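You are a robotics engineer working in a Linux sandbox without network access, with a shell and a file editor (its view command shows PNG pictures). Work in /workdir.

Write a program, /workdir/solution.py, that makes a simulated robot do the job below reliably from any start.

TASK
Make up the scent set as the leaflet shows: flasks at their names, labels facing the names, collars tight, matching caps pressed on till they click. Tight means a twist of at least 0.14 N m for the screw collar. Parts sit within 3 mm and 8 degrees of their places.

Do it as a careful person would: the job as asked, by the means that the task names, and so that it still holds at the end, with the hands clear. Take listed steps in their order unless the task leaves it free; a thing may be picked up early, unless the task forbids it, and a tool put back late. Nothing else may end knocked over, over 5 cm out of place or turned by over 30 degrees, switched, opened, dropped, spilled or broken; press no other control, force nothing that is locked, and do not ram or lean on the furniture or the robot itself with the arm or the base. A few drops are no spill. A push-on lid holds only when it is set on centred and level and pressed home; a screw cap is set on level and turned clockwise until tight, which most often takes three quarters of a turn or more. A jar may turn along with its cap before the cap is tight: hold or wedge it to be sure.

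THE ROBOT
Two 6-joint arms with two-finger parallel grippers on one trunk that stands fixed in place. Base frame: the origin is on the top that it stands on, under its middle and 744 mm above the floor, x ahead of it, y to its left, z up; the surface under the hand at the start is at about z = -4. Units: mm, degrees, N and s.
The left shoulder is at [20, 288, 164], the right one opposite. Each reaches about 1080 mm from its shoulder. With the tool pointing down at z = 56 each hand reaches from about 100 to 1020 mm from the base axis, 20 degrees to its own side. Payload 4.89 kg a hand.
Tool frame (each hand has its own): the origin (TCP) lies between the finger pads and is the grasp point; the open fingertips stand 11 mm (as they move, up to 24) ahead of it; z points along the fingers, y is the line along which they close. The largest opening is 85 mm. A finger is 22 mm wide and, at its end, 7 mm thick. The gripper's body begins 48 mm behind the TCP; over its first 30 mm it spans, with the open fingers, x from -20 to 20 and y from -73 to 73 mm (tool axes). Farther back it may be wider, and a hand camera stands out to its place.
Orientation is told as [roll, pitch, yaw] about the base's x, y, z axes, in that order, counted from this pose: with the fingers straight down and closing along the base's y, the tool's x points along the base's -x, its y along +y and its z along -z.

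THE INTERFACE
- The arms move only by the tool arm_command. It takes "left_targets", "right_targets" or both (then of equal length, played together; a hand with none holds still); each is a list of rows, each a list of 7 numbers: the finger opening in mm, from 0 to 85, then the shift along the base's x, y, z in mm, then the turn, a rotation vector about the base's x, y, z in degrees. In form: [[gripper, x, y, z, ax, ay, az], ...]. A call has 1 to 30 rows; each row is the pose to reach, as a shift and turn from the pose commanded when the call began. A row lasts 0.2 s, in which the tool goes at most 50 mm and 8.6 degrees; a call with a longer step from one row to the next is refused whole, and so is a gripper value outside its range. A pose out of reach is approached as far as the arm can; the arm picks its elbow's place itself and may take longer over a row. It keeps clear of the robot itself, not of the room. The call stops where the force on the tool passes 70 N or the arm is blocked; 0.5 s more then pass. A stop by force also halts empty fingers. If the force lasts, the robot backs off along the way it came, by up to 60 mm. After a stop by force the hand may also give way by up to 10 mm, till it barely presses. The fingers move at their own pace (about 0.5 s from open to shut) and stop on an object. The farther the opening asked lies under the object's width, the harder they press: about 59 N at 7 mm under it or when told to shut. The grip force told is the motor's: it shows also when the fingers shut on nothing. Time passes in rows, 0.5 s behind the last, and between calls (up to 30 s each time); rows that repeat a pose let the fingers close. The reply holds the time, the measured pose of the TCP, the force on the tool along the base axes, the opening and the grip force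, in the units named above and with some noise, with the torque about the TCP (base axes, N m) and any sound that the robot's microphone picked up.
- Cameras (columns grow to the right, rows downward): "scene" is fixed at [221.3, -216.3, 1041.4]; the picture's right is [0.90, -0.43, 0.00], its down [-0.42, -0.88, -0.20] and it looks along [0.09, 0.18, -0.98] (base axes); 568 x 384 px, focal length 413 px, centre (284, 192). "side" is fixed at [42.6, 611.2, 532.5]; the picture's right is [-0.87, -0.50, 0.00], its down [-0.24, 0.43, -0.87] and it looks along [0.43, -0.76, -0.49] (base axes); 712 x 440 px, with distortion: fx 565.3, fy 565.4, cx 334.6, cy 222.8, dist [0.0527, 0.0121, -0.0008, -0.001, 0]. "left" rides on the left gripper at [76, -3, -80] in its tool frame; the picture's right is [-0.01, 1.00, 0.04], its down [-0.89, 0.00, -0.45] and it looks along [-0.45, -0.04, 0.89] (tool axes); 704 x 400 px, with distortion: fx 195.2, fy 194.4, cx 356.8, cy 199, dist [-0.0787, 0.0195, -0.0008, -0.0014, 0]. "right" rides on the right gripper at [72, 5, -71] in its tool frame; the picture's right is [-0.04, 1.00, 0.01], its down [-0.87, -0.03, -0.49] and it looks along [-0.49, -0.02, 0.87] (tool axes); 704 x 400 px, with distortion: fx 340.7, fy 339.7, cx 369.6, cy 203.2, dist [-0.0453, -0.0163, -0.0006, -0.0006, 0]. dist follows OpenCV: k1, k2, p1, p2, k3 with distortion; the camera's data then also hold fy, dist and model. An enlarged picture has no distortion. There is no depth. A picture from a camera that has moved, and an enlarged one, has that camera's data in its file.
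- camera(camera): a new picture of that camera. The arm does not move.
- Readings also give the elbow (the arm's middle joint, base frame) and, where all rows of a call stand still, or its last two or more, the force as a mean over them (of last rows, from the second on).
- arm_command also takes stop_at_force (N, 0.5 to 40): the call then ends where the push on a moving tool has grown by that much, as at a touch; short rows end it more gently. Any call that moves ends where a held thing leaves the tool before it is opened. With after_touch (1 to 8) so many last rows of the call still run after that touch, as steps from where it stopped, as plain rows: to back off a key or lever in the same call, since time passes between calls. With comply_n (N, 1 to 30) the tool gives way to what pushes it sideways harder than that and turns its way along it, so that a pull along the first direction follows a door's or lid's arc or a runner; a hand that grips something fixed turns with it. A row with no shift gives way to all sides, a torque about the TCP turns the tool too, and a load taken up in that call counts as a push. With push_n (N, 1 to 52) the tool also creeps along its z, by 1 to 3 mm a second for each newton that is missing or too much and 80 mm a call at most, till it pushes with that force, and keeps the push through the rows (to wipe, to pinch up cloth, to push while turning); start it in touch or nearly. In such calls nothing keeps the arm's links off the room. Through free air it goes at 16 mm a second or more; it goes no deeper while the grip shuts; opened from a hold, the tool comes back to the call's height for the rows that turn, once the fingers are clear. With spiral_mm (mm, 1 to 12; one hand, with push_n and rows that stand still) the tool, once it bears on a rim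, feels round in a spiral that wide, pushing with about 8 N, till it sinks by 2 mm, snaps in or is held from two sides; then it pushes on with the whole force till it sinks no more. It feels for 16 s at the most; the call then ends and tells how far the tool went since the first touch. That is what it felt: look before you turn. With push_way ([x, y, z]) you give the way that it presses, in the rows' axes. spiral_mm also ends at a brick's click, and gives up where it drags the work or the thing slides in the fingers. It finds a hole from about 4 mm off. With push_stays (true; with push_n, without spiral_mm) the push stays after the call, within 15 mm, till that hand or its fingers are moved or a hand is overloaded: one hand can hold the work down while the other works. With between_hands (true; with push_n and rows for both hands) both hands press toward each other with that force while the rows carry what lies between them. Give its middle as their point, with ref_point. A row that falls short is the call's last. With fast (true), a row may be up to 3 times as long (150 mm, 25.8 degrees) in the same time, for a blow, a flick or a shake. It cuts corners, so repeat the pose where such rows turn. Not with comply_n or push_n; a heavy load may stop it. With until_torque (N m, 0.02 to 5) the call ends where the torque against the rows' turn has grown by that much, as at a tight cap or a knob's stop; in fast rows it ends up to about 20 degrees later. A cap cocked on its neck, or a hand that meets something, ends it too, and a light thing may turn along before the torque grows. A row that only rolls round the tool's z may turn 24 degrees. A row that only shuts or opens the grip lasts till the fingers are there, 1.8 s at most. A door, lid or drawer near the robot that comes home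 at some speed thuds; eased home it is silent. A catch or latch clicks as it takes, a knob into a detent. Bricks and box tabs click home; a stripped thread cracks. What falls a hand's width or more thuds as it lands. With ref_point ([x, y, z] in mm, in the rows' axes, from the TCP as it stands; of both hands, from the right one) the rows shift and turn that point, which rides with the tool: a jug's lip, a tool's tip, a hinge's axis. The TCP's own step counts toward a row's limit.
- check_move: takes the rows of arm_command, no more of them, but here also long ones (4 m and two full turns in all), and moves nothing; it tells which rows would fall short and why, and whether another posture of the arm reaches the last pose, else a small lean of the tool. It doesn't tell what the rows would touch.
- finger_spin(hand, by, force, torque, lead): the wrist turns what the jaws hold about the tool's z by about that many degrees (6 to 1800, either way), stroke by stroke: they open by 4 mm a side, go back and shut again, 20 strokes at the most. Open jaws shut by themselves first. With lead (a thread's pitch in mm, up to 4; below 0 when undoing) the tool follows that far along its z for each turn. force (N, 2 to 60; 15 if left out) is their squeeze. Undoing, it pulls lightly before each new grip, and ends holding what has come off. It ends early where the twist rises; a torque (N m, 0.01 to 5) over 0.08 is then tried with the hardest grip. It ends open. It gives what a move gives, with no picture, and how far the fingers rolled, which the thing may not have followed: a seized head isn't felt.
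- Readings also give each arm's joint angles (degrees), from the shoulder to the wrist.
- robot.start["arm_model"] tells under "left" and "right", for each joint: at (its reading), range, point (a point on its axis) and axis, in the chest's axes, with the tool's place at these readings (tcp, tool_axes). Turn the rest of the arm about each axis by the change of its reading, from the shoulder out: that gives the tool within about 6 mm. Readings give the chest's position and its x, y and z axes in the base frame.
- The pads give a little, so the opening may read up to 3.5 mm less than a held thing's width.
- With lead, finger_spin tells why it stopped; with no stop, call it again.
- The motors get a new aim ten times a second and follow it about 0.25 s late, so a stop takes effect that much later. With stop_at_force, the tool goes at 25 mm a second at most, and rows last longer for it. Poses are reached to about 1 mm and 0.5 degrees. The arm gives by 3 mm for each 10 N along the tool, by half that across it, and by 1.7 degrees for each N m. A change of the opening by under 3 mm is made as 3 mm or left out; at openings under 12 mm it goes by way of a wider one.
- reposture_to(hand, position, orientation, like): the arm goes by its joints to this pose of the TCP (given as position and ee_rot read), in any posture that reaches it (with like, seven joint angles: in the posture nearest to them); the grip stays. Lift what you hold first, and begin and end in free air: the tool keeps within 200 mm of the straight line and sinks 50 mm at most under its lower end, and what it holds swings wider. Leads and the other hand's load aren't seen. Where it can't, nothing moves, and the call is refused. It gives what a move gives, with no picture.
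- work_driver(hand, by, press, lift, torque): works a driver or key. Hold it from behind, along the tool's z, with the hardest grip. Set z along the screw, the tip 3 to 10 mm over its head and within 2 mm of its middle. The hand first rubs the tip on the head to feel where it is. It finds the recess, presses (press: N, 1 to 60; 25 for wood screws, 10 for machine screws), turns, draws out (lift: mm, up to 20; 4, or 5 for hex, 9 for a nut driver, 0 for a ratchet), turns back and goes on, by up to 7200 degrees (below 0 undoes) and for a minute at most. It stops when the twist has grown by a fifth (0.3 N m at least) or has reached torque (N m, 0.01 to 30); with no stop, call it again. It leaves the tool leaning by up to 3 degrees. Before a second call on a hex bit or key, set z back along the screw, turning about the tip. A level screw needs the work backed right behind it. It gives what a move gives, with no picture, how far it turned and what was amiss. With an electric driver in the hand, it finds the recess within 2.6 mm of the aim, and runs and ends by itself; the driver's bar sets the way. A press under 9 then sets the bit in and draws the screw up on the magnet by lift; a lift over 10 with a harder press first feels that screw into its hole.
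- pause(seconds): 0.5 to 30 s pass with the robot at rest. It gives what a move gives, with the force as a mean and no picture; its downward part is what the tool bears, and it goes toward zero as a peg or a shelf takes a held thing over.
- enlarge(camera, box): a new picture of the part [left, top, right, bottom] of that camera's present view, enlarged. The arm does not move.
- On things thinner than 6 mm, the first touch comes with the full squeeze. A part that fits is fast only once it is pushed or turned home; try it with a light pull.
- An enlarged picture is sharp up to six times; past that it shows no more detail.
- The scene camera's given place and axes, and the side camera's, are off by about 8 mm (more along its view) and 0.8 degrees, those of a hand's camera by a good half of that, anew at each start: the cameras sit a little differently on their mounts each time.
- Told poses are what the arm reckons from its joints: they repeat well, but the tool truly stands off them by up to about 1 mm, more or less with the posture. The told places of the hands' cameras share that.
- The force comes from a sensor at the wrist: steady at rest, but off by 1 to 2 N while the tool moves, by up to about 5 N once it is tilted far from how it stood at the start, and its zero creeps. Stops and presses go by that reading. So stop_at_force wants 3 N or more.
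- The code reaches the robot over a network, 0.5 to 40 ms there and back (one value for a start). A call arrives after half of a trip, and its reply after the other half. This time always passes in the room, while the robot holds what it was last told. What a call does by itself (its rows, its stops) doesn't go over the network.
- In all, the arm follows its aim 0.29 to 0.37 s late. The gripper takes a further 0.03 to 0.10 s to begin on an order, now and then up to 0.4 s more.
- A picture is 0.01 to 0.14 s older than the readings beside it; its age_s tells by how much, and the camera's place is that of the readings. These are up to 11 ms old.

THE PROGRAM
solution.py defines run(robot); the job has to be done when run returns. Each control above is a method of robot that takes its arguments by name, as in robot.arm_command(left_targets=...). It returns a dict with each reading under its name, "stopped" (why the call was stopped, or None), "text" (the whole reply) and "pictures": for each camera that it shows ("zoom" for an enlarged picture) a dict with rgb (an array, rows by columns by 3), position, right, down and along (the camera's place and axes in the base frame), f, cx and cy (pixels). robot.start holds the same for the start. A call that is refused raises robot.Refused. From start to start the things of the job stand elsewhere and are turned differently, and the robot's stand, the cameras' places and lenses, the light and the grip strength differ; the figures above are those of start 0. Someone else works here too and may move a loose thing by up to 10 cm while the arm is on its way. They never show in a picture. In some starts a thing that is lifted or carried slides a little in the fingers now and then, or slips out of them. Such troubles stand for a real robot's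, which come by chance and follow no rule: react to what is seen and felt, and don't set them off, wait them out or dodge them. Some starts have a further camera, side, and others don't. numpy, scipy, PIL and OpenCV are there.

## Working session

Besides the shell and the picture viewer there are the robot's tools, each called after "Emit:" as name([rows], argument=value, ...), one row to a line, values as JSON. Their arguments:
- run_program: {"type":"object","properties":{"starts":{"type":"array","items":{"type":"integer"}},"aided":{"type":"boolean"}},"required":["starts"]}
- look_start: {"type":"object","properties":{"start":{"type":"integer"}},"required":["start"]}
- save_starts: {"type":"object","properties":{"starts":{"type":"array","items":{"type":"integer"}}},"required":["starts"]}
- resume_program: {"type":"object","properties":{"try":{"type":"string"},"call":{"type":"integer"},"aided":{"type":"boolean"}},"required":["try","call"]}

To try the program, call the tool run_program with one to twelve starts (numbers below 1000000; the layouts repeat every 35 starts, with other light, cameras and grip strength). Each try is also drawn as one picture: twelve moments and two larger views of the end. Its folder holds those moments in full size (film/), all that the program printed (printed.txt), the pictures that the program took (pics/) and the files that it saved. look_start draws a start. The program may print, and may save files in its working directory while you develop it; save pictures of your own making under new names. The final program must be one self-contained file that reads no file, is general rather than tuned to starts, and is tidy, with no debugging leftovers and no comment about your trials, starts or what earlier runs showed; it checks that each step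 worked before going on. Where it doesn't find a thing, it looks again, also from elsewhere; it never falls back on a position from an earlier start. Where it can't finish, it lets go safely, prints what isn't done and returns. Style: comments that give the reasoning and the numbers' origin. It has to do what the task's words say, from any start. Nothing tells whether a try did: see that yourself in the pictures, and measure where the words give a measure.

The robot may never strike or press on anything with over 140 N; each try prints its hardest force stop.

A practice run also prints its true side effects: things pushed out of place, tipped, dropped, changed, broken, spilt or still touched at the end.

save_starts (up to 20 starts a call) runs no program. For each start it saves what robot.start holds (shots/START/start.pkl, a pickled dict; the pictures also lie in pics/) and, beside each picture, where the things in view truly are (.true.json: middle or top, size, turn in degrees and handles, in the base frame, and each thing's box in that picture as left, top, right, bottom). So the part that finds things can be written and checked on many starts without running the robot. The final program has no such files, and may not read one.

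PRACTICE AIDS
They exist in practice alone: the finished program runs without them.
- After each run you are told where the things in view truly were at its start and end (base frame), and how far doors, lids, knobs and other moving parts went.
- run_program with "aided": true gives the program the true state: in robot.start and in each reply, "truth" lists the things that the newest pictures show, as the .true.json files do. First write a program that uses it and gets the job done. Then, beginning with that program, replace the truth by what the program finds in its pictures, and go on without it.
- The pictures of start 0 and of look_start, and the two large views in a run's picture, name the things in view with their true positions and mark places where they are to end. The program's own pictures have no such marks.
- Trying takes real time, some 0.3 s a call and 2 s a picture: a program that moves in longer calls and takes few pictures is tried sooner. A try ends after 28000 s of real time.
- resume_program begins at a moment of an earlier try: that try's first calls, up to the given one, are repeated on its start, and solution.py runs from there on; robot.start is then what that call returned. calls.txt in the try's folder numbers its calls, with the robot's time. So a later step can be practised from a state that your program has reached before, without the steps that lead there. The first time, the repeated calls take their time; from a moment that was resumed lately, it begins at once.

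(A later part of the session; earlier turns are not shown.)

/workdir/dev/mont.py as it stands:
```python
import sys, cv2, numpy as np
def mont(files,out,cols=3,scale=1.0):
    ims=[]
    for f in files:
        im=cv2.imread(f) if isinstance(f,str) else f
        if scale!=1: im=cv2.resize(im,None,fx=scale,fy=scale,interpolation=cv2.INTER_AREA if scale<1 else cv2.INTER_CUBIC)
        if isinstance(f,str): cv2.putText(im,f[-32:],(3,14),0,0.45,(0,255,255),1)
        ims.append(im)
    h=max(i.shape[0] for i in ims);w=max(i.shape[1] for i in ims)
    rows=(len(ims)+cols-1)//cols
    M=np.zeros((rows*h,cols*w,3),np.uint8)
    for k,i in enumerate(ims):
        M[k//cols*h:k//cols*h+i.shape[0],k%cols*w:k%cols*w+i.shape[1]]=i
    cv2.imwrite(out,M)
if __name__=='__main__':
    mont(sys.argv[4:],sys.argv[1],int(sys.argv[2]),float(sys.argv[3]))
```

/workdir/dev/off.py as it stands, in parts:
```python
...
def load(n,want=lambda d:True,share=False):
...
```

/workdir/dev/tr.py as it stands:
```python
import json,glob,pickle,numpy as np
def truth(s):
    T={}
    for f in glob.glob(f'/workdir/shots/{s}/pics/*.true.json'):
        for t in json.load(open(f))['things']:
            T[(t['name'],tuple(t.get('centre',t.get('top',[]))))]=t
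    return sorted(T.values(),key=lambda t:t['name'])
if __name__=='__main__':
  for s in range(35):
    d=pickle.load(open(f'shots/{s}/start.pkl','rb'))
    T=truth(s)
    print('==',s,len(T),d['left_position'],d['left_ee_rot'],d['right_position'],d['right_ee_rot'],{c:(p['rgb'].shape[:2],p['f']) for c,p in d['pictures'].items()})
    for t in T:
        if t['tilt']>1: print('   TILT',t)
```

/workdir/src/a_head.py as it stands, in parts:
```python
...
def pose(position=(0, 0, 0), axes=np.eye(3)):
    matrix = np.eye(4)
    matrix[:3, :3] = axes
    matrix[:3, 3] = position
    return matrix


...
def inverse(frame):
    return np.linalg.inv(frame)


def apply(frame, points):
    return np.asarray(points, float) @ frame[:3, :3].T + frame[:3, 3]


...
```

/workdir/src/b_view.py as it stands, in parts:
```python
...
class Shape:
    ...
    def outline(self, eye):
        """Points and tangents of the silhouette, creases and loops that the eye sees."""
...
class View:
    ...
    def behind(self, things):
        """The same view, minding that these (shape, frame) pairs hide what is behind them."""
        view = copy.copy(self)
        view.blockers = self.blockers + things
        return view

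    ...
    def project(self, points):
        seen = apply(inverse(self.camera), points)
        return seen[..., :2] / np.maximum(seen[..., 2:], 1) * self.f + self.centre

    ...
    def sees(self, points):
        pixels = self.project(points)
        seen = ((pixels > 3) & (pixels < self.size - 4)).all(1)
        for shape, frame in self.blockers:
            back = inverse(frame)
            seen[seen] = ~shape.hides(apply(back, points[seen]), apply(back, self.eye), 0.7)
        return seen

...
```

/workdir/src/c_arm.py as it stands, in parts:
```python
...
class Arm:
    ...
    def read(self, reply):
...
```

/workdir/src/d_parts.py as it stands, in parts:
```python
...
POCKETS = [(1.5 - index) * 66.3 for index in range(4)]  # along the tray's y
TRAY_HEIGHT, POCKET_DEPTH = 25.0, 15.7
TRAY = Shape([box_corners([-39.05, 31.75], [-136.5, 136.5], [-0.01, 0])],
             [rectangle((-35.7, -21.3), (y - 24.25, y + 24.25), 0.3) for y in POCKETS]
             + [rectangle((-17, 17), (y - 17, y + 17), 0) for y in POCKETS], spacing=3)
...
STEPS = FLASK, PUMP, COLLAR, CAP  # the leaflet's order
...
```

Emit:
run_program(starts=[0,2,10,14,27,5], aided=true)

```text
start 0: the program ran to its end; ended at 545 s after 404 calls; force stops 0; side effects: none; picture: runs/014_start0/film.png
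truly, at the start (base frame, mm): rose flask middle [338.0, 209.0, 41.0], turned -140.0 degrees; spray pump middle [454.0, 157.0, 51.0], turned -91.0 degrees; violet flask middle [276.0, 59.0, 41.0], turned -111.0 degrees; spray pump middle [453.0, 108.0, 51.0], turned -129.0 degrees; lime flask middle [357.0, 57.0, 41.0], turned -56.0 degrees; spray pump middle [452.0, 59.0, 51.0], turned -113.0 degrees; amber flask middle [184.0, 140.0, 30.0], turned 101.0 degrees; spray pump middle [451.0, 11.0, 51.0], turned -91.0 degrees; screw collar middle [263.0, -321.0, 17.0], turned -91.0 degrees; pink flask cap middle [438.0, -334.0, 21.0], turned 105.0 degrees; screw collar middle [261.0, -385.0, 17.0], turned -91.0 degrees; purple flask cap middle [410.0, -386.0, 21.0], turned -123.0 degrees; screw collar middle [331.0, -323.0, 17.0], turned -91.0 degrees; green flask cap middle [351.0, -427.0, 21.0], turned -45.0 degrees; screw collar middle [423.0, -474.0, 17.0], turned -22.0 degrees; orange flask cap middle [474.0, -202.0, 21.0], turned 150.0 degrees
truly, at the end (base frame, mm): rose flask middle [297.0, -37.0, 50.0], turned -90.0 degrees; spray pump middle [294.0, -170.0, 69.0], turned -46.0 degrees; violet flask middle [296.0, -104.0, 50.0], turned -91.0 degrees; spray pump middle [296.0, -103.0, 69.0], turned 126.0 degrees; lime flask middle [294.0, -170.0, 50.0], turned -91.0 degrees; spray pump middle [297.0, -37.0, 69.0], turned -126.0 degrees; amber flask middle [293.0, -236.0, 50.0], turned -91.0 degrees; spray pump middle [293.0, -237.0, 69.0], turned -91.0 degrees; screw collar middle [263.0, -321.0, 17.0], turned -91.0 degrees; pink flask cap middle [438.0, -334.0, 21.0], turned 105.0 degrees; screw collar middle [269.0, -460.0, 17.0], turned -85.0 degrees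; purple flask cap middle [410.0, -386.0, 21.0], turned -123.0 degrees; screw collar middle [331.0, -323.0, 17.0], turned -91.0 degrees; green flask cap middle [351.0, -427.0, 21.0], turned -45.0 degrees; screw collar middle [297.0, -37.0, 85.0], turned 165.0 degrees; orange flask cap middle [474.0, -202.0, 21.0], turned 150.0 degrees

start 2: the program ran to its end; ended at 217 s after 196 calls; force stops 0; side effects: none; picture: runs/014_start2/film.png
truly, at the start (base frame, mm): rose flask middle [383.0, 398.0, 40.0], turned 17.0 degrees; spray pump middle [439.0, 347.0, 50.0], turned 103.0 degrees; violet flask middle [252.0, 354.0, 40.0], turned -66.0 degrees; spray pump middle [437.0, 300.0, 50.0], turned -106.0 degrees; lime flask middle [344.0, 252.0, 40.0], turned -57.0 degrees; spray pump middle [436.0, 253.0, 50.0], turned -92.0 degrees; amber flask middle [248.0, 449.0, 12.0], turned 177.0 degrees; spray pump middle [434.0, 206.0, 50.0], turned 110.0 degrees; screw collar middle [248.0, -113.0, 17.0], turned -92.0 degrees; pink flask cap middle [397.0, -191.0, 21.0], turned 171.0 degrees; screw collar middle [432.0, -99.0, 17.0], turned -159.0 degrees; purple flask cap middle [385.0, -43.0, 21.0], turned -148.0 degrees; screw collar middle [350.0, -153.0, 17.0], turned -24.0 degrees; green flask cap middle [391.0, -267.0, 21.0], turned 101.0 degrees; screw collar middle [312.0, -176.0, 17.0], turned -92.0 degrees; orange flask cap middle [228.0, -207.0, 21.0], turned -37.0 degrees
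truly, at the end (base frame, mm): rose flask middle [285.0, 161.0, 49.0], turned -92.0 degrees; spray pump middle [439.0, 347.0, 50.0], turned 103.0 degrees; violet flask middle [283.0, 97.0, 49.0], turned -93.0 degrees; spray pump middle [437.0, 300.0, 50.0], turned -106.0 degrees; lime flask middle [281.0, 33.0, 49.0], turned -92.0 degrees; spray pump middle [436.0, 253.0, 50.0], turned -92.0 degrees; amber flask middle [248.0, 449.0, 12.0], turned 177.0 degrees; spray pump middle [434.0, 206.0, 50.0], turned 110.0 degrees; screw collar middle [248.0, -113.0, 17.0], turned -92.0 degrees; pink flask cap middle [397.0, -191.0, 21.0], turned 171.0 degrees; screw collar middle [432.0, -99.0, 17.0], turned -159.0 degrees; purple flask cap middle [385.0, -43.0, 21.0], turned -148.0 degrees; screw collar middle [350.0, -153.0, 17.0], turned -24.0 degrees; green flask cap middle [391.0, -267.0, 21.0], turned 101.0 degrees; screw collar middle [312.0, -176.0, 17.0], turned -92.0 degrees; orange flask cap middle [228.0, -207.0, 21.0], turned -37.0 degrees

start 10: the program ran to its end; ended at 435 s after 336 calls; force stops 0; side effects: none; picture: runs/014_start10/film.png
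truly, at the start (base frame, mm): rose flask middle [343.0, 240.0, 40.0], turned 131.0 degrees; spray pump middle [446.0, 217.0, 50.0], turned -74.0 degrees; violet flask middle [281.0, 88.0, 40.0], turned -108.0 degrees; spray pump middle [445.0, 144.0, 50.0], turned -176.0 degrees; lime flask middle [357.0, 90.0, 40.0], turned -53.0 degrees; spray pump middle [447.0, 98.0, 50.0], turned -88.0 degrees; amber flask middle [292.0, 172.0, 40.0], turned -73.0 degrees; spray pump middle [454.0, 25.0, 50.0], turned 125.0 degrees; screw collar middle [288.0, -272.0, 18.0], turned -88.0 degrees; pink flask cap middle [395.0, -245.0, 21.0], turned 144.0 degrees; screw collar middle [485.0, -216.0, 18.0], turned 63.0 degrees; purple flask cap middle [261.0, -359.0, 21.0], turned 148.0 degrees; screw collar middle [353.0, -270.0, 18.0], turned -88.0 degrees; green flask cap middle [456.0, -475.0, 11.0], turned 133.0 degrees; screw collar middle [447.0, -344.0, 18.0], turned 46.0 degrees; orange flask cap middle [364.0, -397.0, 21.0], turned 33.0 degrees
truly, at the end (base frame, mm): rose flask middle [306.0, -1.0, 49.0], turned -88.0 degrees; spray pump middle [305.0, -1.0, 67.0], turned -60.0 degrees; violet flask middle [308.0, -65.0, 49.0], turned -89.0 degrees; spray pump middle [312.0, -191.0, 67.0], turned 102.0 degrees; lime flask middle [310.0, -128.0, 49.0], turned -88.0 degrees; spray pump middle [308.0, -64.0, 67.0], turned -105.0 degrees; amber flask middle [312.0, -191.0, 49.0], turned -88.0 degrees; spray pump middle [310.0, -128.0, 67.0], turned 156.0 degrees; screw collar middle [288.0, -272.0, 18.0], turned -88.0 degrees; pink flask cap middle [395.0, -245.0, 21.0], turned 144.0 degrees; screw collar middle [485.0, -216.0, 18.0], turned 63.0 degrees; purple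 flask cap middle [261.0, -359.0, 21.0], turned 148.0 degrees; screw collar middle [353.0, -270.0, 18.0], turned -88.0 degrees; green flask cap middle [456.0, -475.0, 11.0], turned 133.0 degrees; screw collar middle [462.0, -252.0, 18.0], turned 48.0 degrees; orange flask cap middle [364.0, -397.0, 21.0], turned 33.0 degrees

start 14: the program ran to its end; ended at 1196 s after 766 calls; force stops 0; side effects: none; picture: runs/014_start14/film.png
truly, at the start (base frame, mm): rose flask middle [403.0, 269.0, 43.0], turned -151.0 degrees; spray pump middle [477.0, 223.0, 54.0], turned 141.0 degrees; violet flask middle [291.0, 142.0, 43.0], turned -117.0 degrees; spray pump middle [472.0, 174.0, 54.0], turned 147.0 degrees; lime flask middle [371.0, 132.0, 43.0], turned -62.0 degrees; spray pump middle [466.0, 126.0, 54.0], turned 90.0 degrees; amber flask middle [230.0, 305.0, 33.0], turned 73.0 degrees; spray pump middle [460.0, 77.0, 54.0], turned 13.0 degrees; screw collar middle [241.0, -236.0, 20.0], turned -97.0 degrees; pink flask cap middle [375.0, -329.0, 24.0], turned 78.0 degrees; screw collar middle [471.0, -161.0, 20.0], turned -145.0 degrees; purple flask cap middle [400.0, -217.0, 24.0], turned 65.0 degrees; screw collar middle [308.0, -244.0, 20.0], turned -97.0 degrees; green flask cap middle [339.0, -459.0, 12.0], turned 13.0 degrees; screw collar middle [297.0, -346.0, 20.0], turned -158.0 degrees; orange flask cap middle [217.0, -334.0, 24.0], turned -110.0 degrees
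truly, at the end (base frame, mm): rose flask middle [303.0, 45.0, 53.0], turned -97.0 degrees; spray pump middle [279.0, -154.0, 72.0], turned 132.0 degrees; violet flask middle [295.0, -21.0, 53.0], turned -97.0 degrees; spray pump middle [296.0, -21.0, 72.0], turned -172.0 degrees; lime flask middle [287.0, -87.0, 53.0], turned -97.0 degrees; spray pump middle [303.0, 45.0, 72.0], turned -15.0 degrees; amber flask middle [279.0, -153.0, 53.0], turned -96.0 degrees; spray pump middle [287.0, -87.0, 72.0], turned -43.0 degrees; screw collar middle [287.0, -87.0, 88.0], turned 9.0 degrees; pink flask cap middle [303.0, 45.0, 108.0], turned 137.0 degrees; screw collar middle [279.0, -153.0, 88.0], turned 0.0 degrees; purple flask cap middle [295.0, -21.0, 108.0], turned 95.0 degrees; screw collar middle [295.0, -21.0, 88.0], turned 61.0 degrees; green flask cap middle [287.0, -87.0, 108.0], turned -164.0 degrees; screw collar middle [303.0, 45.0, 88.0], turned 24.0 degrees; orange flask cap middle [279.0, -153.0, 108.0], turned -90.0 degrees

start 27: the program ran to its end; ended at 563 s after 442 calls; force stops 0; side effects: none; picture: runs/014_start27/film.png
truly, at the start (base frame, mm): rose flask middle [307.0, 491.0, 25.0], turned -57.0 degrees; spray pump middle [396.0, 413.0, 45.0], turned -85.0 degrees; violet flask middle [239.0, 301.0, 35.0], turned -105.0 degrees; spray pump middle [400.0, 367.0, 45.0], turned 102.0 degrees; lime flask middle [315.0, 309.0, 35.0], turned -50.0 degrees; spray pump middle [404.0, 321.0, 45.0], turned -85.0 degrees; amber flask middle [187.0, 384.0, 35.0], turned -126.0 degrees; spray pump middle [408.0, 275.0, 45.0], turned -85.0 degrees; screw collar middle [267.0, -58.0, 13.0], turned -85.0 degrees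; pink flask cap middle [394.0, 68.0, 17.0], turned -47.0 degrees; screw collar middle [215.0, -163.0, 3.0], turned -164.0 degrees; purple flask cap middle [473.0, -47.0, 17.0], turned -29.0 degrees; screw collar middle [332.0, -52.0, 13.0], turned -85.0 degrees; green flask cap middle [403.0, -208.0, 17.0], turned -177.0 degrees; screw collar middle [337.0, -112.0, 13.0], turned -85.0 degrees; orange flask cap middle [402.0, -105.0, 17.0], turned 15.0 degrees
truly, at the end (base frame, mm): rose flask middle [269.0, 213.0, 44.0], turned -86.0 degrees; spray pump middle [280.0, 89.0, 62.0], turned -63.0 degrees; violet flask middle [275.0, 150.0, 44.0], turned -85.0 degrees; spray pump middle [274.0, 151.0, 62.0], turned -26.0 degrees; lime flask middle [280.0, 88.0, 44.0], turned -85.0 degrees; spray pump middle [270.0, 213.0, 62.0], turned -41.0 degrees; amber flask middle [286.0, 26.0, 44.0], turned -85.0 degrees; spray pump middle [285.0, 27.0, 62.0], turned -127.0 degrees; screw collar middle [267.0, -58.0, 13.0], turned -85.0 degrees; pink flask cap middle [394.0, 68.0, 17.0], turned -47.0 degrees; screw collar middle [269.0, 213.0, 78.0], turned -74.0 degrees; purple flask cap middle [473.0, -47.0, 17.0], turned -29.0 degrees; screw collar middle [332.0, -52.0, 13.0], turned -85.0 degrees; green flask cap middle [403.0, -208.0, 17.0], turned -177.0 degrees; screw collar middle [337.0, -112.0, 13.0], turned -85.0 degrees; orange flask cap middle [402.0, -105.0, 17.0], turned 15.0 degrees

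start 5: the program ran to its end; ended at 548 s after 379 calls; force stops 0; side effects: none; picture: runs/014_start5/film.png
truly, at the start (base frame, mm): rose flask middle [296.0, 163.0, 27.0], turned 114.0 degrees; spray pump middle [441.0, 70.0, 48.0], turned 74.0 degrees; violet flask middle [249.0, 98.0, 38.0], turned 174.0 degrees; spray pump middle [438.0, 23.0, 48.0], turned -92.0 degrees; lime flask middle [344.0, -26.0, 38.0], turned -57.0 degrees; spray pump middle [436.0, -25.0, 48.0], turned -92.0 degrees; amber flask middle [225.0, 140.0, 38.0], turned 20.0 degrees; spray pump middle [434.0, -73.0, 48.0], turned -92.0 degrees; screw collar middle [244.0, -394.0, 15.0], turned -92.0 degrees; pink flask cap middle [426.0, -335.0, 19.0], turned -111.0 degrees; screw collar middle [241.0, -456.0, 15.0], turned -92.0 degrees; purple flask cap middle [353.0, -376.0, 19.0], turned -32.0 degrees; screw collar middle [342.0, -476.0, 15.0], turned 153.0 degrees; green flask cap middle [381.0, -543.0, 19.0], turned -84.0 degrees; screw collar middle [308.0, -459.0, 15.0], turned -92.0 degrees; orange flask cap middle [429.0, -427.0, 19.0], turned 165.0 degrees
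truly, at the end (base frame, mm): rose flask middle [284.0, -114.0, 47.0], turned -94.0 degrees; spray pump middle [281.0, -177.0, 65.0], turned 50.0 degrees; violet flask middle [281.0, -178.0, 47.0], turned -92.0 degrees; spray pump middle [277.0, -308.0, 65.0], turned 12.0 degrees; lime flask middle [279.0, -244.0, 47.0], turned -92.0 degrees; spray pump middle [283.0, -114.0, 65.0], turned -106.0 degrees; amber flask middle [277.0, -308.0, 47.0], turned -93.0 degrees; spray pump middle [279.0, -244.0, 65.0], turned -92.0 degrees; screw collar middle [244.0, -394.0, 15.0], turned -92.0 degrees; pink flask cap middle [426.0, -335.0, 19.0], turned -111.0 degrees; screw collar middle [241.0, -456.0, 15.0], turned -92.0 degrees; purple flask cap middle [353.0, -376.0, 19.0], turned -32.0 degrees; screw collar middle [284.0, -114.0, 82.0], turned -116.0 degrees; green flask cap middle [381.0, -543.0, 19.0], turned -84.0 degrees; screw collar middle [308.0, -459.0, 15.0], turned -92.0 degrees; orange flask cap middle [429.0, -427.0, 19.0], turned 165.0 degrees
```

```bash
cd /workdir; for s in 0 2 10 27 5; do echo "== $s"; grep -v "^  File\|^    [a-z_]\|^     *\^\|^$" runs/014_start$s/log.txt | tail -14 | cut -c1-230; done
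```

```text
== 0
 523  399   plan [ 264.5 -383.5   35.4] y-166 l15 cost 0.0 -> [ 415.1 -111.6   35.3] y74 l15 False
 539  402   fit pick v117 0.97 d[ 0.6  0.0 -0.2] r[ 0.0 -0.0  0.1] s0.0
 545  404 violet collar: the fingers, 0 mm apart, don't hold the collar
 545  404 Traceback (most recent call last):
    ~~~~~~~~~~^^^^^^^^^^^^^^^^^^^^^
    ~~~~~~~~~^^^^^^^^^^^^^^^^^^^^^^^^^^
    ~~~~~~~~~~~~~~~^^^^^^
<run_path>.Failed: the fingers, 0 mm apart, don't hold the collar
During handling of the above exception, another exception occurred:
Traceback (most recent call last):
NameError: name 'contextlib' is not defined. Did you forget to import 'contextlib'?
== 2
 199  167   inspect [ 0.6  0.4 -0.0]
 199  167   fit_part ===== flask 2 True real 193
 211  183   identify flask amber [51, 53] [252.1 421.6  40.5] 0.69 [246.9 417.2  13.5] h177.9 t92.7
 211  196 amber flask: the flask is out of reach
 211  196 Traceback (most recent call last):
    ~~~~~~~~~~^^^^^^^^^^^^^^^^^^^^^
                            ~~~~~~~~~^^^^^^^^^^^^^^^^^^^^^^^^^^^^^^^^^^^^^^^^^^^^^^^^
<run_path>.Failed: the flask is out of reach
During handling of the above exception, another exception occurred:
Traceback (most recent call last):
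NameError: name 'contextlib' is not defined. Did you forget to import 'contextlib'?
== 10
 422  332   plan [ 446.3 -344.3   34.5] y2 l0 cost 0.0 -> [305.1  -2.0 162.2] y47 l0 True
 429  334   fit pick v109 0.98 d[-0.1  0.1 -0.0] r[-0.0  0.0  0.1] s-0.0
 435  336 rose collar: the fingers, 0 mm apart, don't hold the collar
 435  336 Traceback (most recent call last):
    ~~~~~~~~~~^^^^^^^^^^^^^^^^^^^^^
    ~~~~~~~~~^^^^^^^^^^^^^^^^^^^^^^^^^^
    ~~~~~~~~~~~~~~~^^^^^^
<run_path>.Failed: the fingers, 0 mm apart, don't hold the collar
During handling of the above exception, another exception occurred:
Traceback (most recent call last):
NameError: name 'contextlib' is not defined. Did you forget to import 'contextlib'?
== 27
 496  438   fit_nearby inspect v127 0.86 d[0.0 0.0 2.7] r[0.0 0.0 0.0] s0.0
 496  438   inspect [0.4 0.6 5.4]
 561  441    > {'hand': 'right', 'by': 1400, 'force': 20, 'torque': 0.2, 'lead': np.float64(1.8945388963704832)} [269.4, 213.7, 97.4] F [0.3, 0.0, -0.1] w 35.7 {'fingers rolled': 1050.0, 'strokes': 7}
 562  442 rose collar: the collar turns without coming tight
 562  442 Traceback (most recent call last):
    ~~~~~~~~~~~^^^^^^^^^^^^^^
    ~~~~~~~~~~~~^^^^^^^^
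<run_path>.Failed: the collar turns without coming tight
During handling of the above exception, another exception occurred:
Traceback (most recent call last):
NameError: name 'contextlib' is not defined. Did you forget to import 'contextlib'?
== 5
 481  375   fit_nearby inspect v117 0.89 d[0.0 0.0 2.2] r[0.0 0.0 0.0] s0.0
 481  375   inspect [ 1.7 -0.3  4.8]
 547  378    > {'hand': 'right', 'by': 1400, 'force': 20, 'torque': 0.2, 'lead': np.float64(1.9578888283185267)} [283.1, -113.3, 98.5] F [0.2, 0.6, 0.1] w 35.7 {'fingers rolled': 1050.0, 'strokes': 7}
 548  379 rose collar: the collar turns without coming tight
 548  379 Traceback (most recent call last):
    ~~~~~~~~~~~^^^^^^^^^^^^^^
    ~~~~~~~~~~~~^^^^^^^^
<run_path>.Failed: the collar turns without coming tight
During handling of the above exception, another exception occurred:
Traceback (most recent call last):
NameError: name 'contextlib' is not defined. Did you forget to import 'contextlib'?
```

```bash
cd /workdir && awk '/===== flask 3/{f=1} f' runs/014_start14/log.txt | sed 's/fit_nearby //; s/r\[[-0. ]*\] //; s/ s-\?0.0$//' | cut -c1-200 | awk '/===== pump 0/{s=1} /===== pump 3/{s=0} /===== collar 1/{s=1} /===== collar 3/{s=0} !s'
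```

```text
 253  198   fit_part ===== flask 3 True real 251
 255  201   match_tray 61 [290.3 -54.0  34.6] h-6.9 t0.0 0.77
 272  227   identify pump pale [68, 70] [466.5 125.0  69.8] 0.80 [465.2 125.6  13.0] h-6.9 t0.2
 272  229   plan [465.4 125.7  98.6] y68 l0 cost 3.5 -> [302.4  45.2 204.7] y-37 l0 True
 276  231   fit pick v72 0.99 d[-0.1 -0.5  0.0] r[-0.0 -0.0  0.1]
 282  234   fit pick v73 0.95 d[-0.0 -0.2 -0.0] s0.2
 282  234   pick w 12.0 held [-0.3  0.0 85.7]
 286  236   see_in_hand v74 0.84 d[-1.5 -0.2  2.7] r[-0.1  0.9  0.0]
 286  236   see_flask v74 0.84 d[-0.2 -1.7  0.0] r[ 0.0  0.0 -0.1]
 297  239   is_down True gap -2.5
 301  244   inspect v75 0.87 d[ 0.1 -0.9  0.0] r[0.0 0.0 0.7]
 301  244   inspect v75 0.97 d[ 0.3  0.6 -1.7]
 301  244   inspect [ 0.4 -0.3 -1.7]
 452  364   fit_part ===== pump 3 True real 453
 458  368   match_tray 119 [290.7 -54.1  34.6] h-7.0 t0.0 0.75
 474  394   identify collar gold [126, 128] [ 296.7 -346.1   16.5] 0.91 [ 297.2 -345.8    9.0] h-7.0 t1.0
 474  396   plan [ 297.2 -346.0   35.6] y-22 l0 cost 0.0 -> [302.9  44.9 171.1] y53 l0 True
 481  398   fit pick v130 0.95 d[ 0.1 -0.1  0.0] r[-0.0  0.0  0.2]
 487  401   fit pick v131 0.98 d[-0.3 -0.3 -0.0] s1.3
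 487  401   pick w 24.9 held [-0.0 -0.6 26.9]
 490  403   see_in_hand v132 0.95 d[ 0.1  0.1 -0.4] r[ 0.0  0.2 -0.0]
 490  403   see_flask v132 0.68 d[1.2 1.1 0.0] r[0.0 0.0 1.0]
 490  403   see_work v132 0.85 d[-2.4 -1.7  0.0]
 497  406    > {'stop_at_force': 5} [303.4, 45.2, 109.7] F [-0.4, -0.8, 1.3] w 24.9 {'stopped': 'touch'}
 497  406   is_down True gap 0.7
 502  411   inspect v133 0.85 d[ 2.6 -1.2  0.0] r[0.0 0.0 0.5]
 502  411   inspect v133 0.74 d[ 0.0  0.0 -2.9]
 502  411   inspect [ 2.7 -0.8 -0.4]
 581  414    > {'hand': 'right', 'by': 1400, 'force': 20, 'torque': 0.2, 'lead': np.float64(2.0072440332876336)} [302.7, 43.6, 100.5] F [0.5, -0.8, 0.3] w 38.0 {'stopped': 'the twist at the wrist rose
 585  418   inspect v134 0.90 d[ 0.3 -1.3  0.0] r[0.0 0.0 0.4]
 585  418   inspect v134 0.88 d[ 0.0  0.0 -3.8]
 585  418   inspect [ 0.4 -1.3 -1.3]
 585  418   fit_part ===== collar 0 True real 603
 593  432   identify collar gold [135, 137] [ 219.8 -330.6   44.6] 0.52 [ 217.5 -333.1   37.3] h-7.0 t171.2
 604  440   identify collar gold [139, 141] [ 309.4 -243.0   16.5] 0.87 [ 308.6 -244.3    8.8] h-7.0 t0.9
 604  442   plan [ 308.7 -244.1   35.5] y8 l0 cost 0.0 -> [294.8 -21.1 171.1] y38 l0 True
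 610  444   fit pick v143 0.95 d[ 0.4 -0.0 -0.0] r[0.0 0.0 0.3]
 616  447   fit pick v144 0.98 d[-0.2 -0.6  0.0] s1.7
 616  447   pick w 24.3 held [ 0.5 -0.5 27.1]
 619  449   see_in_hand v145 0.97 d[-0.0 -0.1 -0.0] r[-0.1  0.0 -0.0]
 619  449   see_flask v145 0.79 d[ 1.5 -0.3  0.0] r[0.0 0.0 0.6]
 619  449   see_work v145 0.84 d[-0.5  0.1  0.0]
 626  452    > {'stop_at_force': 5} [295.7, -20.9, 109.0] F [-0.5, -0.4, 1.3] w 24.3 {'stopped': 'touch'}
 626  452   is_down True gap -0.6
 630  457   inspect v146 0.83 d[ 3.6 -1.2  0.0] r[0.0 0.0 0.3]
 630  457   inspect v146 0.69 d[ 0.0  0.0 -3.3]
 630  457   inspect [ 3.7 -0.7 -0.7]
 709  460    > {'hand': 'right', 'by': 1400, 'force': 20, 'torque': 0.2, 'lead': np.float64(2.0072440332876336)} [295.0, -21.9, 99.6] F [0.0, 0.3, 1.6] w 36.9 {'stopped': 'the twist at the wrist rose 
 711  464   inspect v147 0.93 d[ 0.7 -1.0  0.0] r[0.0 0.0 0.8]
 711  464   inspect v147 0.87 d[ 0.0  0.0 -3.6]
 711  464   inspect [ 0.8 -0.9 -1.0]
 937  528   fit_part ===== collar 3 True real 1089
 939  531   match_tray 166 [290.7 -53.8  34.6] h-7.0 t0.0 0.74
 955  557   identify cap rose [173, 175] [ 374.5 -329.6   16.5] 0.93 [ 374.4 -329.0    9.5] h-7.0 t0.3
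 955  559   plan [ 374.4 -329.0   39.5] y-7 l0 cost 0.0 -> [302.9  45.2 174.5] y53 l0 True
 961  561   fit pick v177 0.99 d[-0.2 -0.2  0.0] r[ 0.0 -0.0 -0.2]
 967  564   fit pick v178 1.00 d[-0.6 -0.4 -0.0] s-0.3
 967  564   pick w 26.8 held [-0.3 -0.0 29.9]
 971  566   see_in_hand v179 1.00 d[ 0.1 -0.5 -0.5] r[-0.1 -0.3  0.0]
 971  566   see_flask v179 0.85 d[ 1.2 -0.6  0.0] r[0.0 0.0 3.6]
 976  569    > {'stop_at_force': 5} [303.7, 44.9, 124.8] F [0.1, -0.2, 2.3] w 26.8 {'stopped': 'touch'}
 976  569   is_down True gap 1.0
 979  570    > {'push_n': 20} [303.2, 44.9, 123.5] F [-2.9, -3.5, 19.6] w 26.8 {'heard': 'snap'}
 984  575   inspect v180 0.90 d[ 4.1 -1.6  0.0] r[0.0 0.0 0.2]
 984  575   inspect v180 0.79 d[ 0.0  0.0 -3.9]
 984  575   inspect [ 4.2 -1.1 -3.3]
 984  575   fit_part ===== cap 0 True real 1141
 991  583   identify cap violet [181, 183] [ 400.5 -217.5   16.5] 0.88 [ 401.2 -216.6    8.9] h-7.0 t1.2
 991  585   plan [ 401.0 -216.9   38.9] y8 l0 cost 0.0 -> [294.8 -20.8 174.5] y38 l0 True
 997  587   fit pick v185 1.00 d[ 0.4 -0.1  0.0] r[-0.0 -0.0  0.1]
1003  590   fit pick v186 1.00 d[ 0.2 -0.3 -0.0] s0.5
1003  590   pick w 26.8 held [ 0.7 -0.4 30.0]
1006  592   see_in_hand v187 1.00 d[ 0.4 -0.1 -0.1] r[-0.1 -0.3  0.0]
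1006  592   see_flask v187 0.72 d[ 1.2 -0.7  0.0] r[0.0 0.0 2.3]
1012  595    > {'stop_at_force': 5} [297.0, -20.6, 124.4] F [0.3, 1.0, 2.4] w 26.8 {'stopped': 'touch'}
1012  595   is_down True gap 0.1
1014  596    > {'push_n': 20} [296.5, -20.6, 123.3] F [-2.8, -3.0, 20.2] w 26.8 {'heard': 'snap'}
1019  601   inspect v188 0.89 d[ 4.3 -0.9  0.0] r[0.0 0.0 0.5]
1019  601   inspect v188 0.93 d[ 0.0  0.0 -3.8]
1019  601   inspect [ 4.3 -0.4 -3.1]
1019  601   fit_part ===== cap 1 True real 1183
1027  609   identify cap lime [189, 191] [ 339.0 -457.2   16.5] 0.87 [ 335.6 -444.5   10.9] h12.8 t91.0
1027  612   plan [ 338.1 -455.7   24.5] y-77 l15 cost 0.0 -> [ 330.8 -279.6   36.8] y-37 l16 False
1034  614   fit pick v193 0.87 d[ 0.3 -0.2 -0.1] r[-0.1 -0.0 -0.2]
1041  617   fit pick v194 0.83 d[-1.2 -0.1  0.3] s2.3
1041  617   pick w 26.4 held [13.6 -0.7 10.5]
1050  620    > {'stop_at_force': 5} [330.3, -279.4, 35.5] F [0.2, -0.4, 1.7] w 26.4 {'stopped': 'touch'}
1059  630   identify cap lime [195, 197] [ 333.6 -282.8   21.6] 0.90 [ 321.8 -272.6   22.3] h53.7 t89.7
1059  643   plan [ 347.8 -291.7   33.1] y-36 l57 cost 0.0 -> [409.3 -48.2  41.8] y64 l33 False
1070  645   fit pick v199 1.00 d[0.2 0.4 0.3] r[-0.6  0.0  0.4]
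1076  648   fit pick v200 0.90 d[ 0.1 -0.1  0.1] s-0.6
1076  648   pick w 26.8 held [ 8.9 -0.2 33.9]
1088  651    > {'stop_at_force': 5} [409.6, -48.3, 42.7] F [0.3, 1.0, 1.8] w 26.8 {'stopped': 'touch'}
1097  661   identify cap lime [201, 203] [414.6 -38.7  23.9] 0.86 [414.3 -38.7   9.2] h-7.0 t0.7
1097  663   plan [414.5 -38.6  39.2] y38 l0 cost 0.0 -> [286.6 -86.9 174.5] y38 l0 True
1104  665   fit pick v205 0.99 d[ 0.2 -0.1  0.0] r[-0.0  0.0  0.1]
1110  668   fit pick v206 1.00 d[0.1 0.2 0.0] s0.2
1110  668   pick w 26.8 held [ 0.4 -0.3 29.8]
1112  670   see_in_hand v207 0.97 d[ 0.3 -0.3 -0.2] r[-0.1 -0.9 -0.0]
1112  670   see_flask v207 0.73 d[ 1.1 -0.8  0.0] r[0.0 0.0 2.0]
1118  673    > {'stop_at_force': 5} [288.5, -86.0, 124.3] F [0.8, 0.1, 2.0] w 26.8 {'stopped': 'touch'}
1118  673   is_down True gap 0.3
1120  674    > {'push_n': 20} [288.3, -86.3, 123.1] F [-1.6, -2.4, 19.2] w 26.8 {'heard': 'snap'}
1125  679   inspect v208 0.94 d[ 4.0 -1.1  0.0] r[0.0 0.0 0.4]
1125  679   inspect v208 0.90 d[ 0.0  0.0 -3.7]
1125  679   inspect [ 4.1 -0.6 -3.0]
1125  679   fit_part ===== cap 2 True real 1305
1133  706   identify cap amber [209, 211] [ 216.3 -332.9   16.5] 0.88 [ 216.8 -333.5    9.0] h-7.0 t0.9
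1133  729   plan [ 222.4 -335.5   41.4] y-22 l30 cost 0.0 -> [ 319.5 -279.3   41.9] y-2 l30 False
1142  731   fit pick v213 1.00 d[-0.0 -0.2 -0.0] r[ 0.2  0.0 -0.4]
1148  734   fit pick v214 0.93 d[ 0.4 -0.2  0.2] s-1.9
1148  734   pick w 26.8 held [-10.7  -0.4  31.4]
1157  737    > {'stop_at_force': 5} [320.0, -279.3, 41.5] F [-0.8, 1.3, 2.0] w 26.8 {'stopped': 'touch'}
1165  747   identify cap amber [215, 217] [ 313.6 -279.5   23.3] 0.81 [ 314.3 -279.3    9.1] h-7.0 t0.9
1165  749   plan [ 314.5 -279.4   39.2] y23 l0 cost 0.0 -> [ 278.5 -152.9  174.5] y23 l0 True
1172  751   fit pick v219 0.96 d[ 0.1 -0.0  0.0] r[-0.0 -0.0  0.4]
1177  754   fit pick v220 0.98 d[ 0.2 -0.8 -0.0] s0.7
1177  754   pick w 26.0 held [ 0.1 -0.3 30.2]
1180  756   see_in_hand v221 1.00 d[-0.3 -0.5 -0.0] r[-0.1 -0.9 -0.0]
1180  756   see_flask v221 0.74 d[ 1.6 -0.8  0.0] r[0.0 0.0 1.8]
1186  759    > {'stop_at_force': 5} [280.0, -153.0, 124.7] F [-0.3, 0.9, 2.1] w 26.0 {'stopped': 'touch'}
1186  759   is_down True gap 0.2
1188  760    > {'push_n': 20} [280.7, -152.8, 123.4] F [-3.6, -1.9, 18.3] w 26.0 {'heard': 'snap'}
1193  765   inspect v222 0.94 d[ 3.7 -0.9  0.0] r[0.0 0.0 1.5]
1193  765   inspect v222 0.97 d[ 0.0  0.0 -3.6]
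1193  765   inspect [ 3.8 -0.4 -3.0]
1193  765   fit_part ===== cap 3 True real 1391
```

```bash
cd /workdir && cat >> dev/off.py <<'E'
KIND={k.name:k for k in STEPS}
def place(d,p,h=0): return d['tray']@pose([0,POCKETS[p],h-POCKET_DEPTH])
def cont(d,but=None): return [(KIND[k].shape,place(d,p,KIND[k].seat)) for k,p in d['fitted'] if (k,p)!=but]
def multi(v,things,crop=380,txt=''):
    im=v.raw[...,::-1].copy()
    a=np.vstack([v.project(apply(f,s.points)) for s,f in things]);c=(a.min(0)+a.max(0))/2;k=crop/(np.ptp(a,axis=0).max()*1.15)
    im=cv2.warpAffine(im,np.array([[k,0,crop/2-c[0]*k],[0,k,crop/2-c[1]*k]]),(crop,crop),flags=cv2.INTER_CUBIC)
    for i,(s,f) in enumerate(things):
        w=v.behind([t for j,t in enumerate(things) if j!=i]+[(TRAY,v.d['tray'])])
        p,_=s.outline(apply(inverse(f),v.eye));P=apply(f,p);u=(v.project(P[w.sees(P)])-c)*k+crop/2
        for x in u:cv2.circle(im,tuple((x*16).round().astype(int).tolist()),12,[(255,255,0),(0,255,0),(0,0,255),(255,0,255)][i%4],-1,cv2.LINE_AA,4)
    im=im[::-1,::-1].copy();cv2.putText(im,'%d %s'%(v.n,txt),(2,12),0,.42,(0,255,255),1);return im
E
cat > dev/c14.py <<'E'
exec(open('/workdir/dev/off.py').read())
ims=[]
for v in load((14,14),lambda d:d['n'] in(74,75,132,133,134,179,180,187)):
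    d=v.d;p=1 if v.n==187 else 0
    th=[(KIND[k].shape,place(d,q,KIND[k].seat if v.n!=133 else KIND[k].touch)) for k,q in d['fitted'] if q==p]
    if d['held'] is not None: th.append((STEPS[len(th)].shape,v.arm.tool@d['held']))
    ims.append(multi(v,th,420))
mont(ims,'dev/m1.png',4)
E
python dev/c14.py
```

```text
(no output)
```

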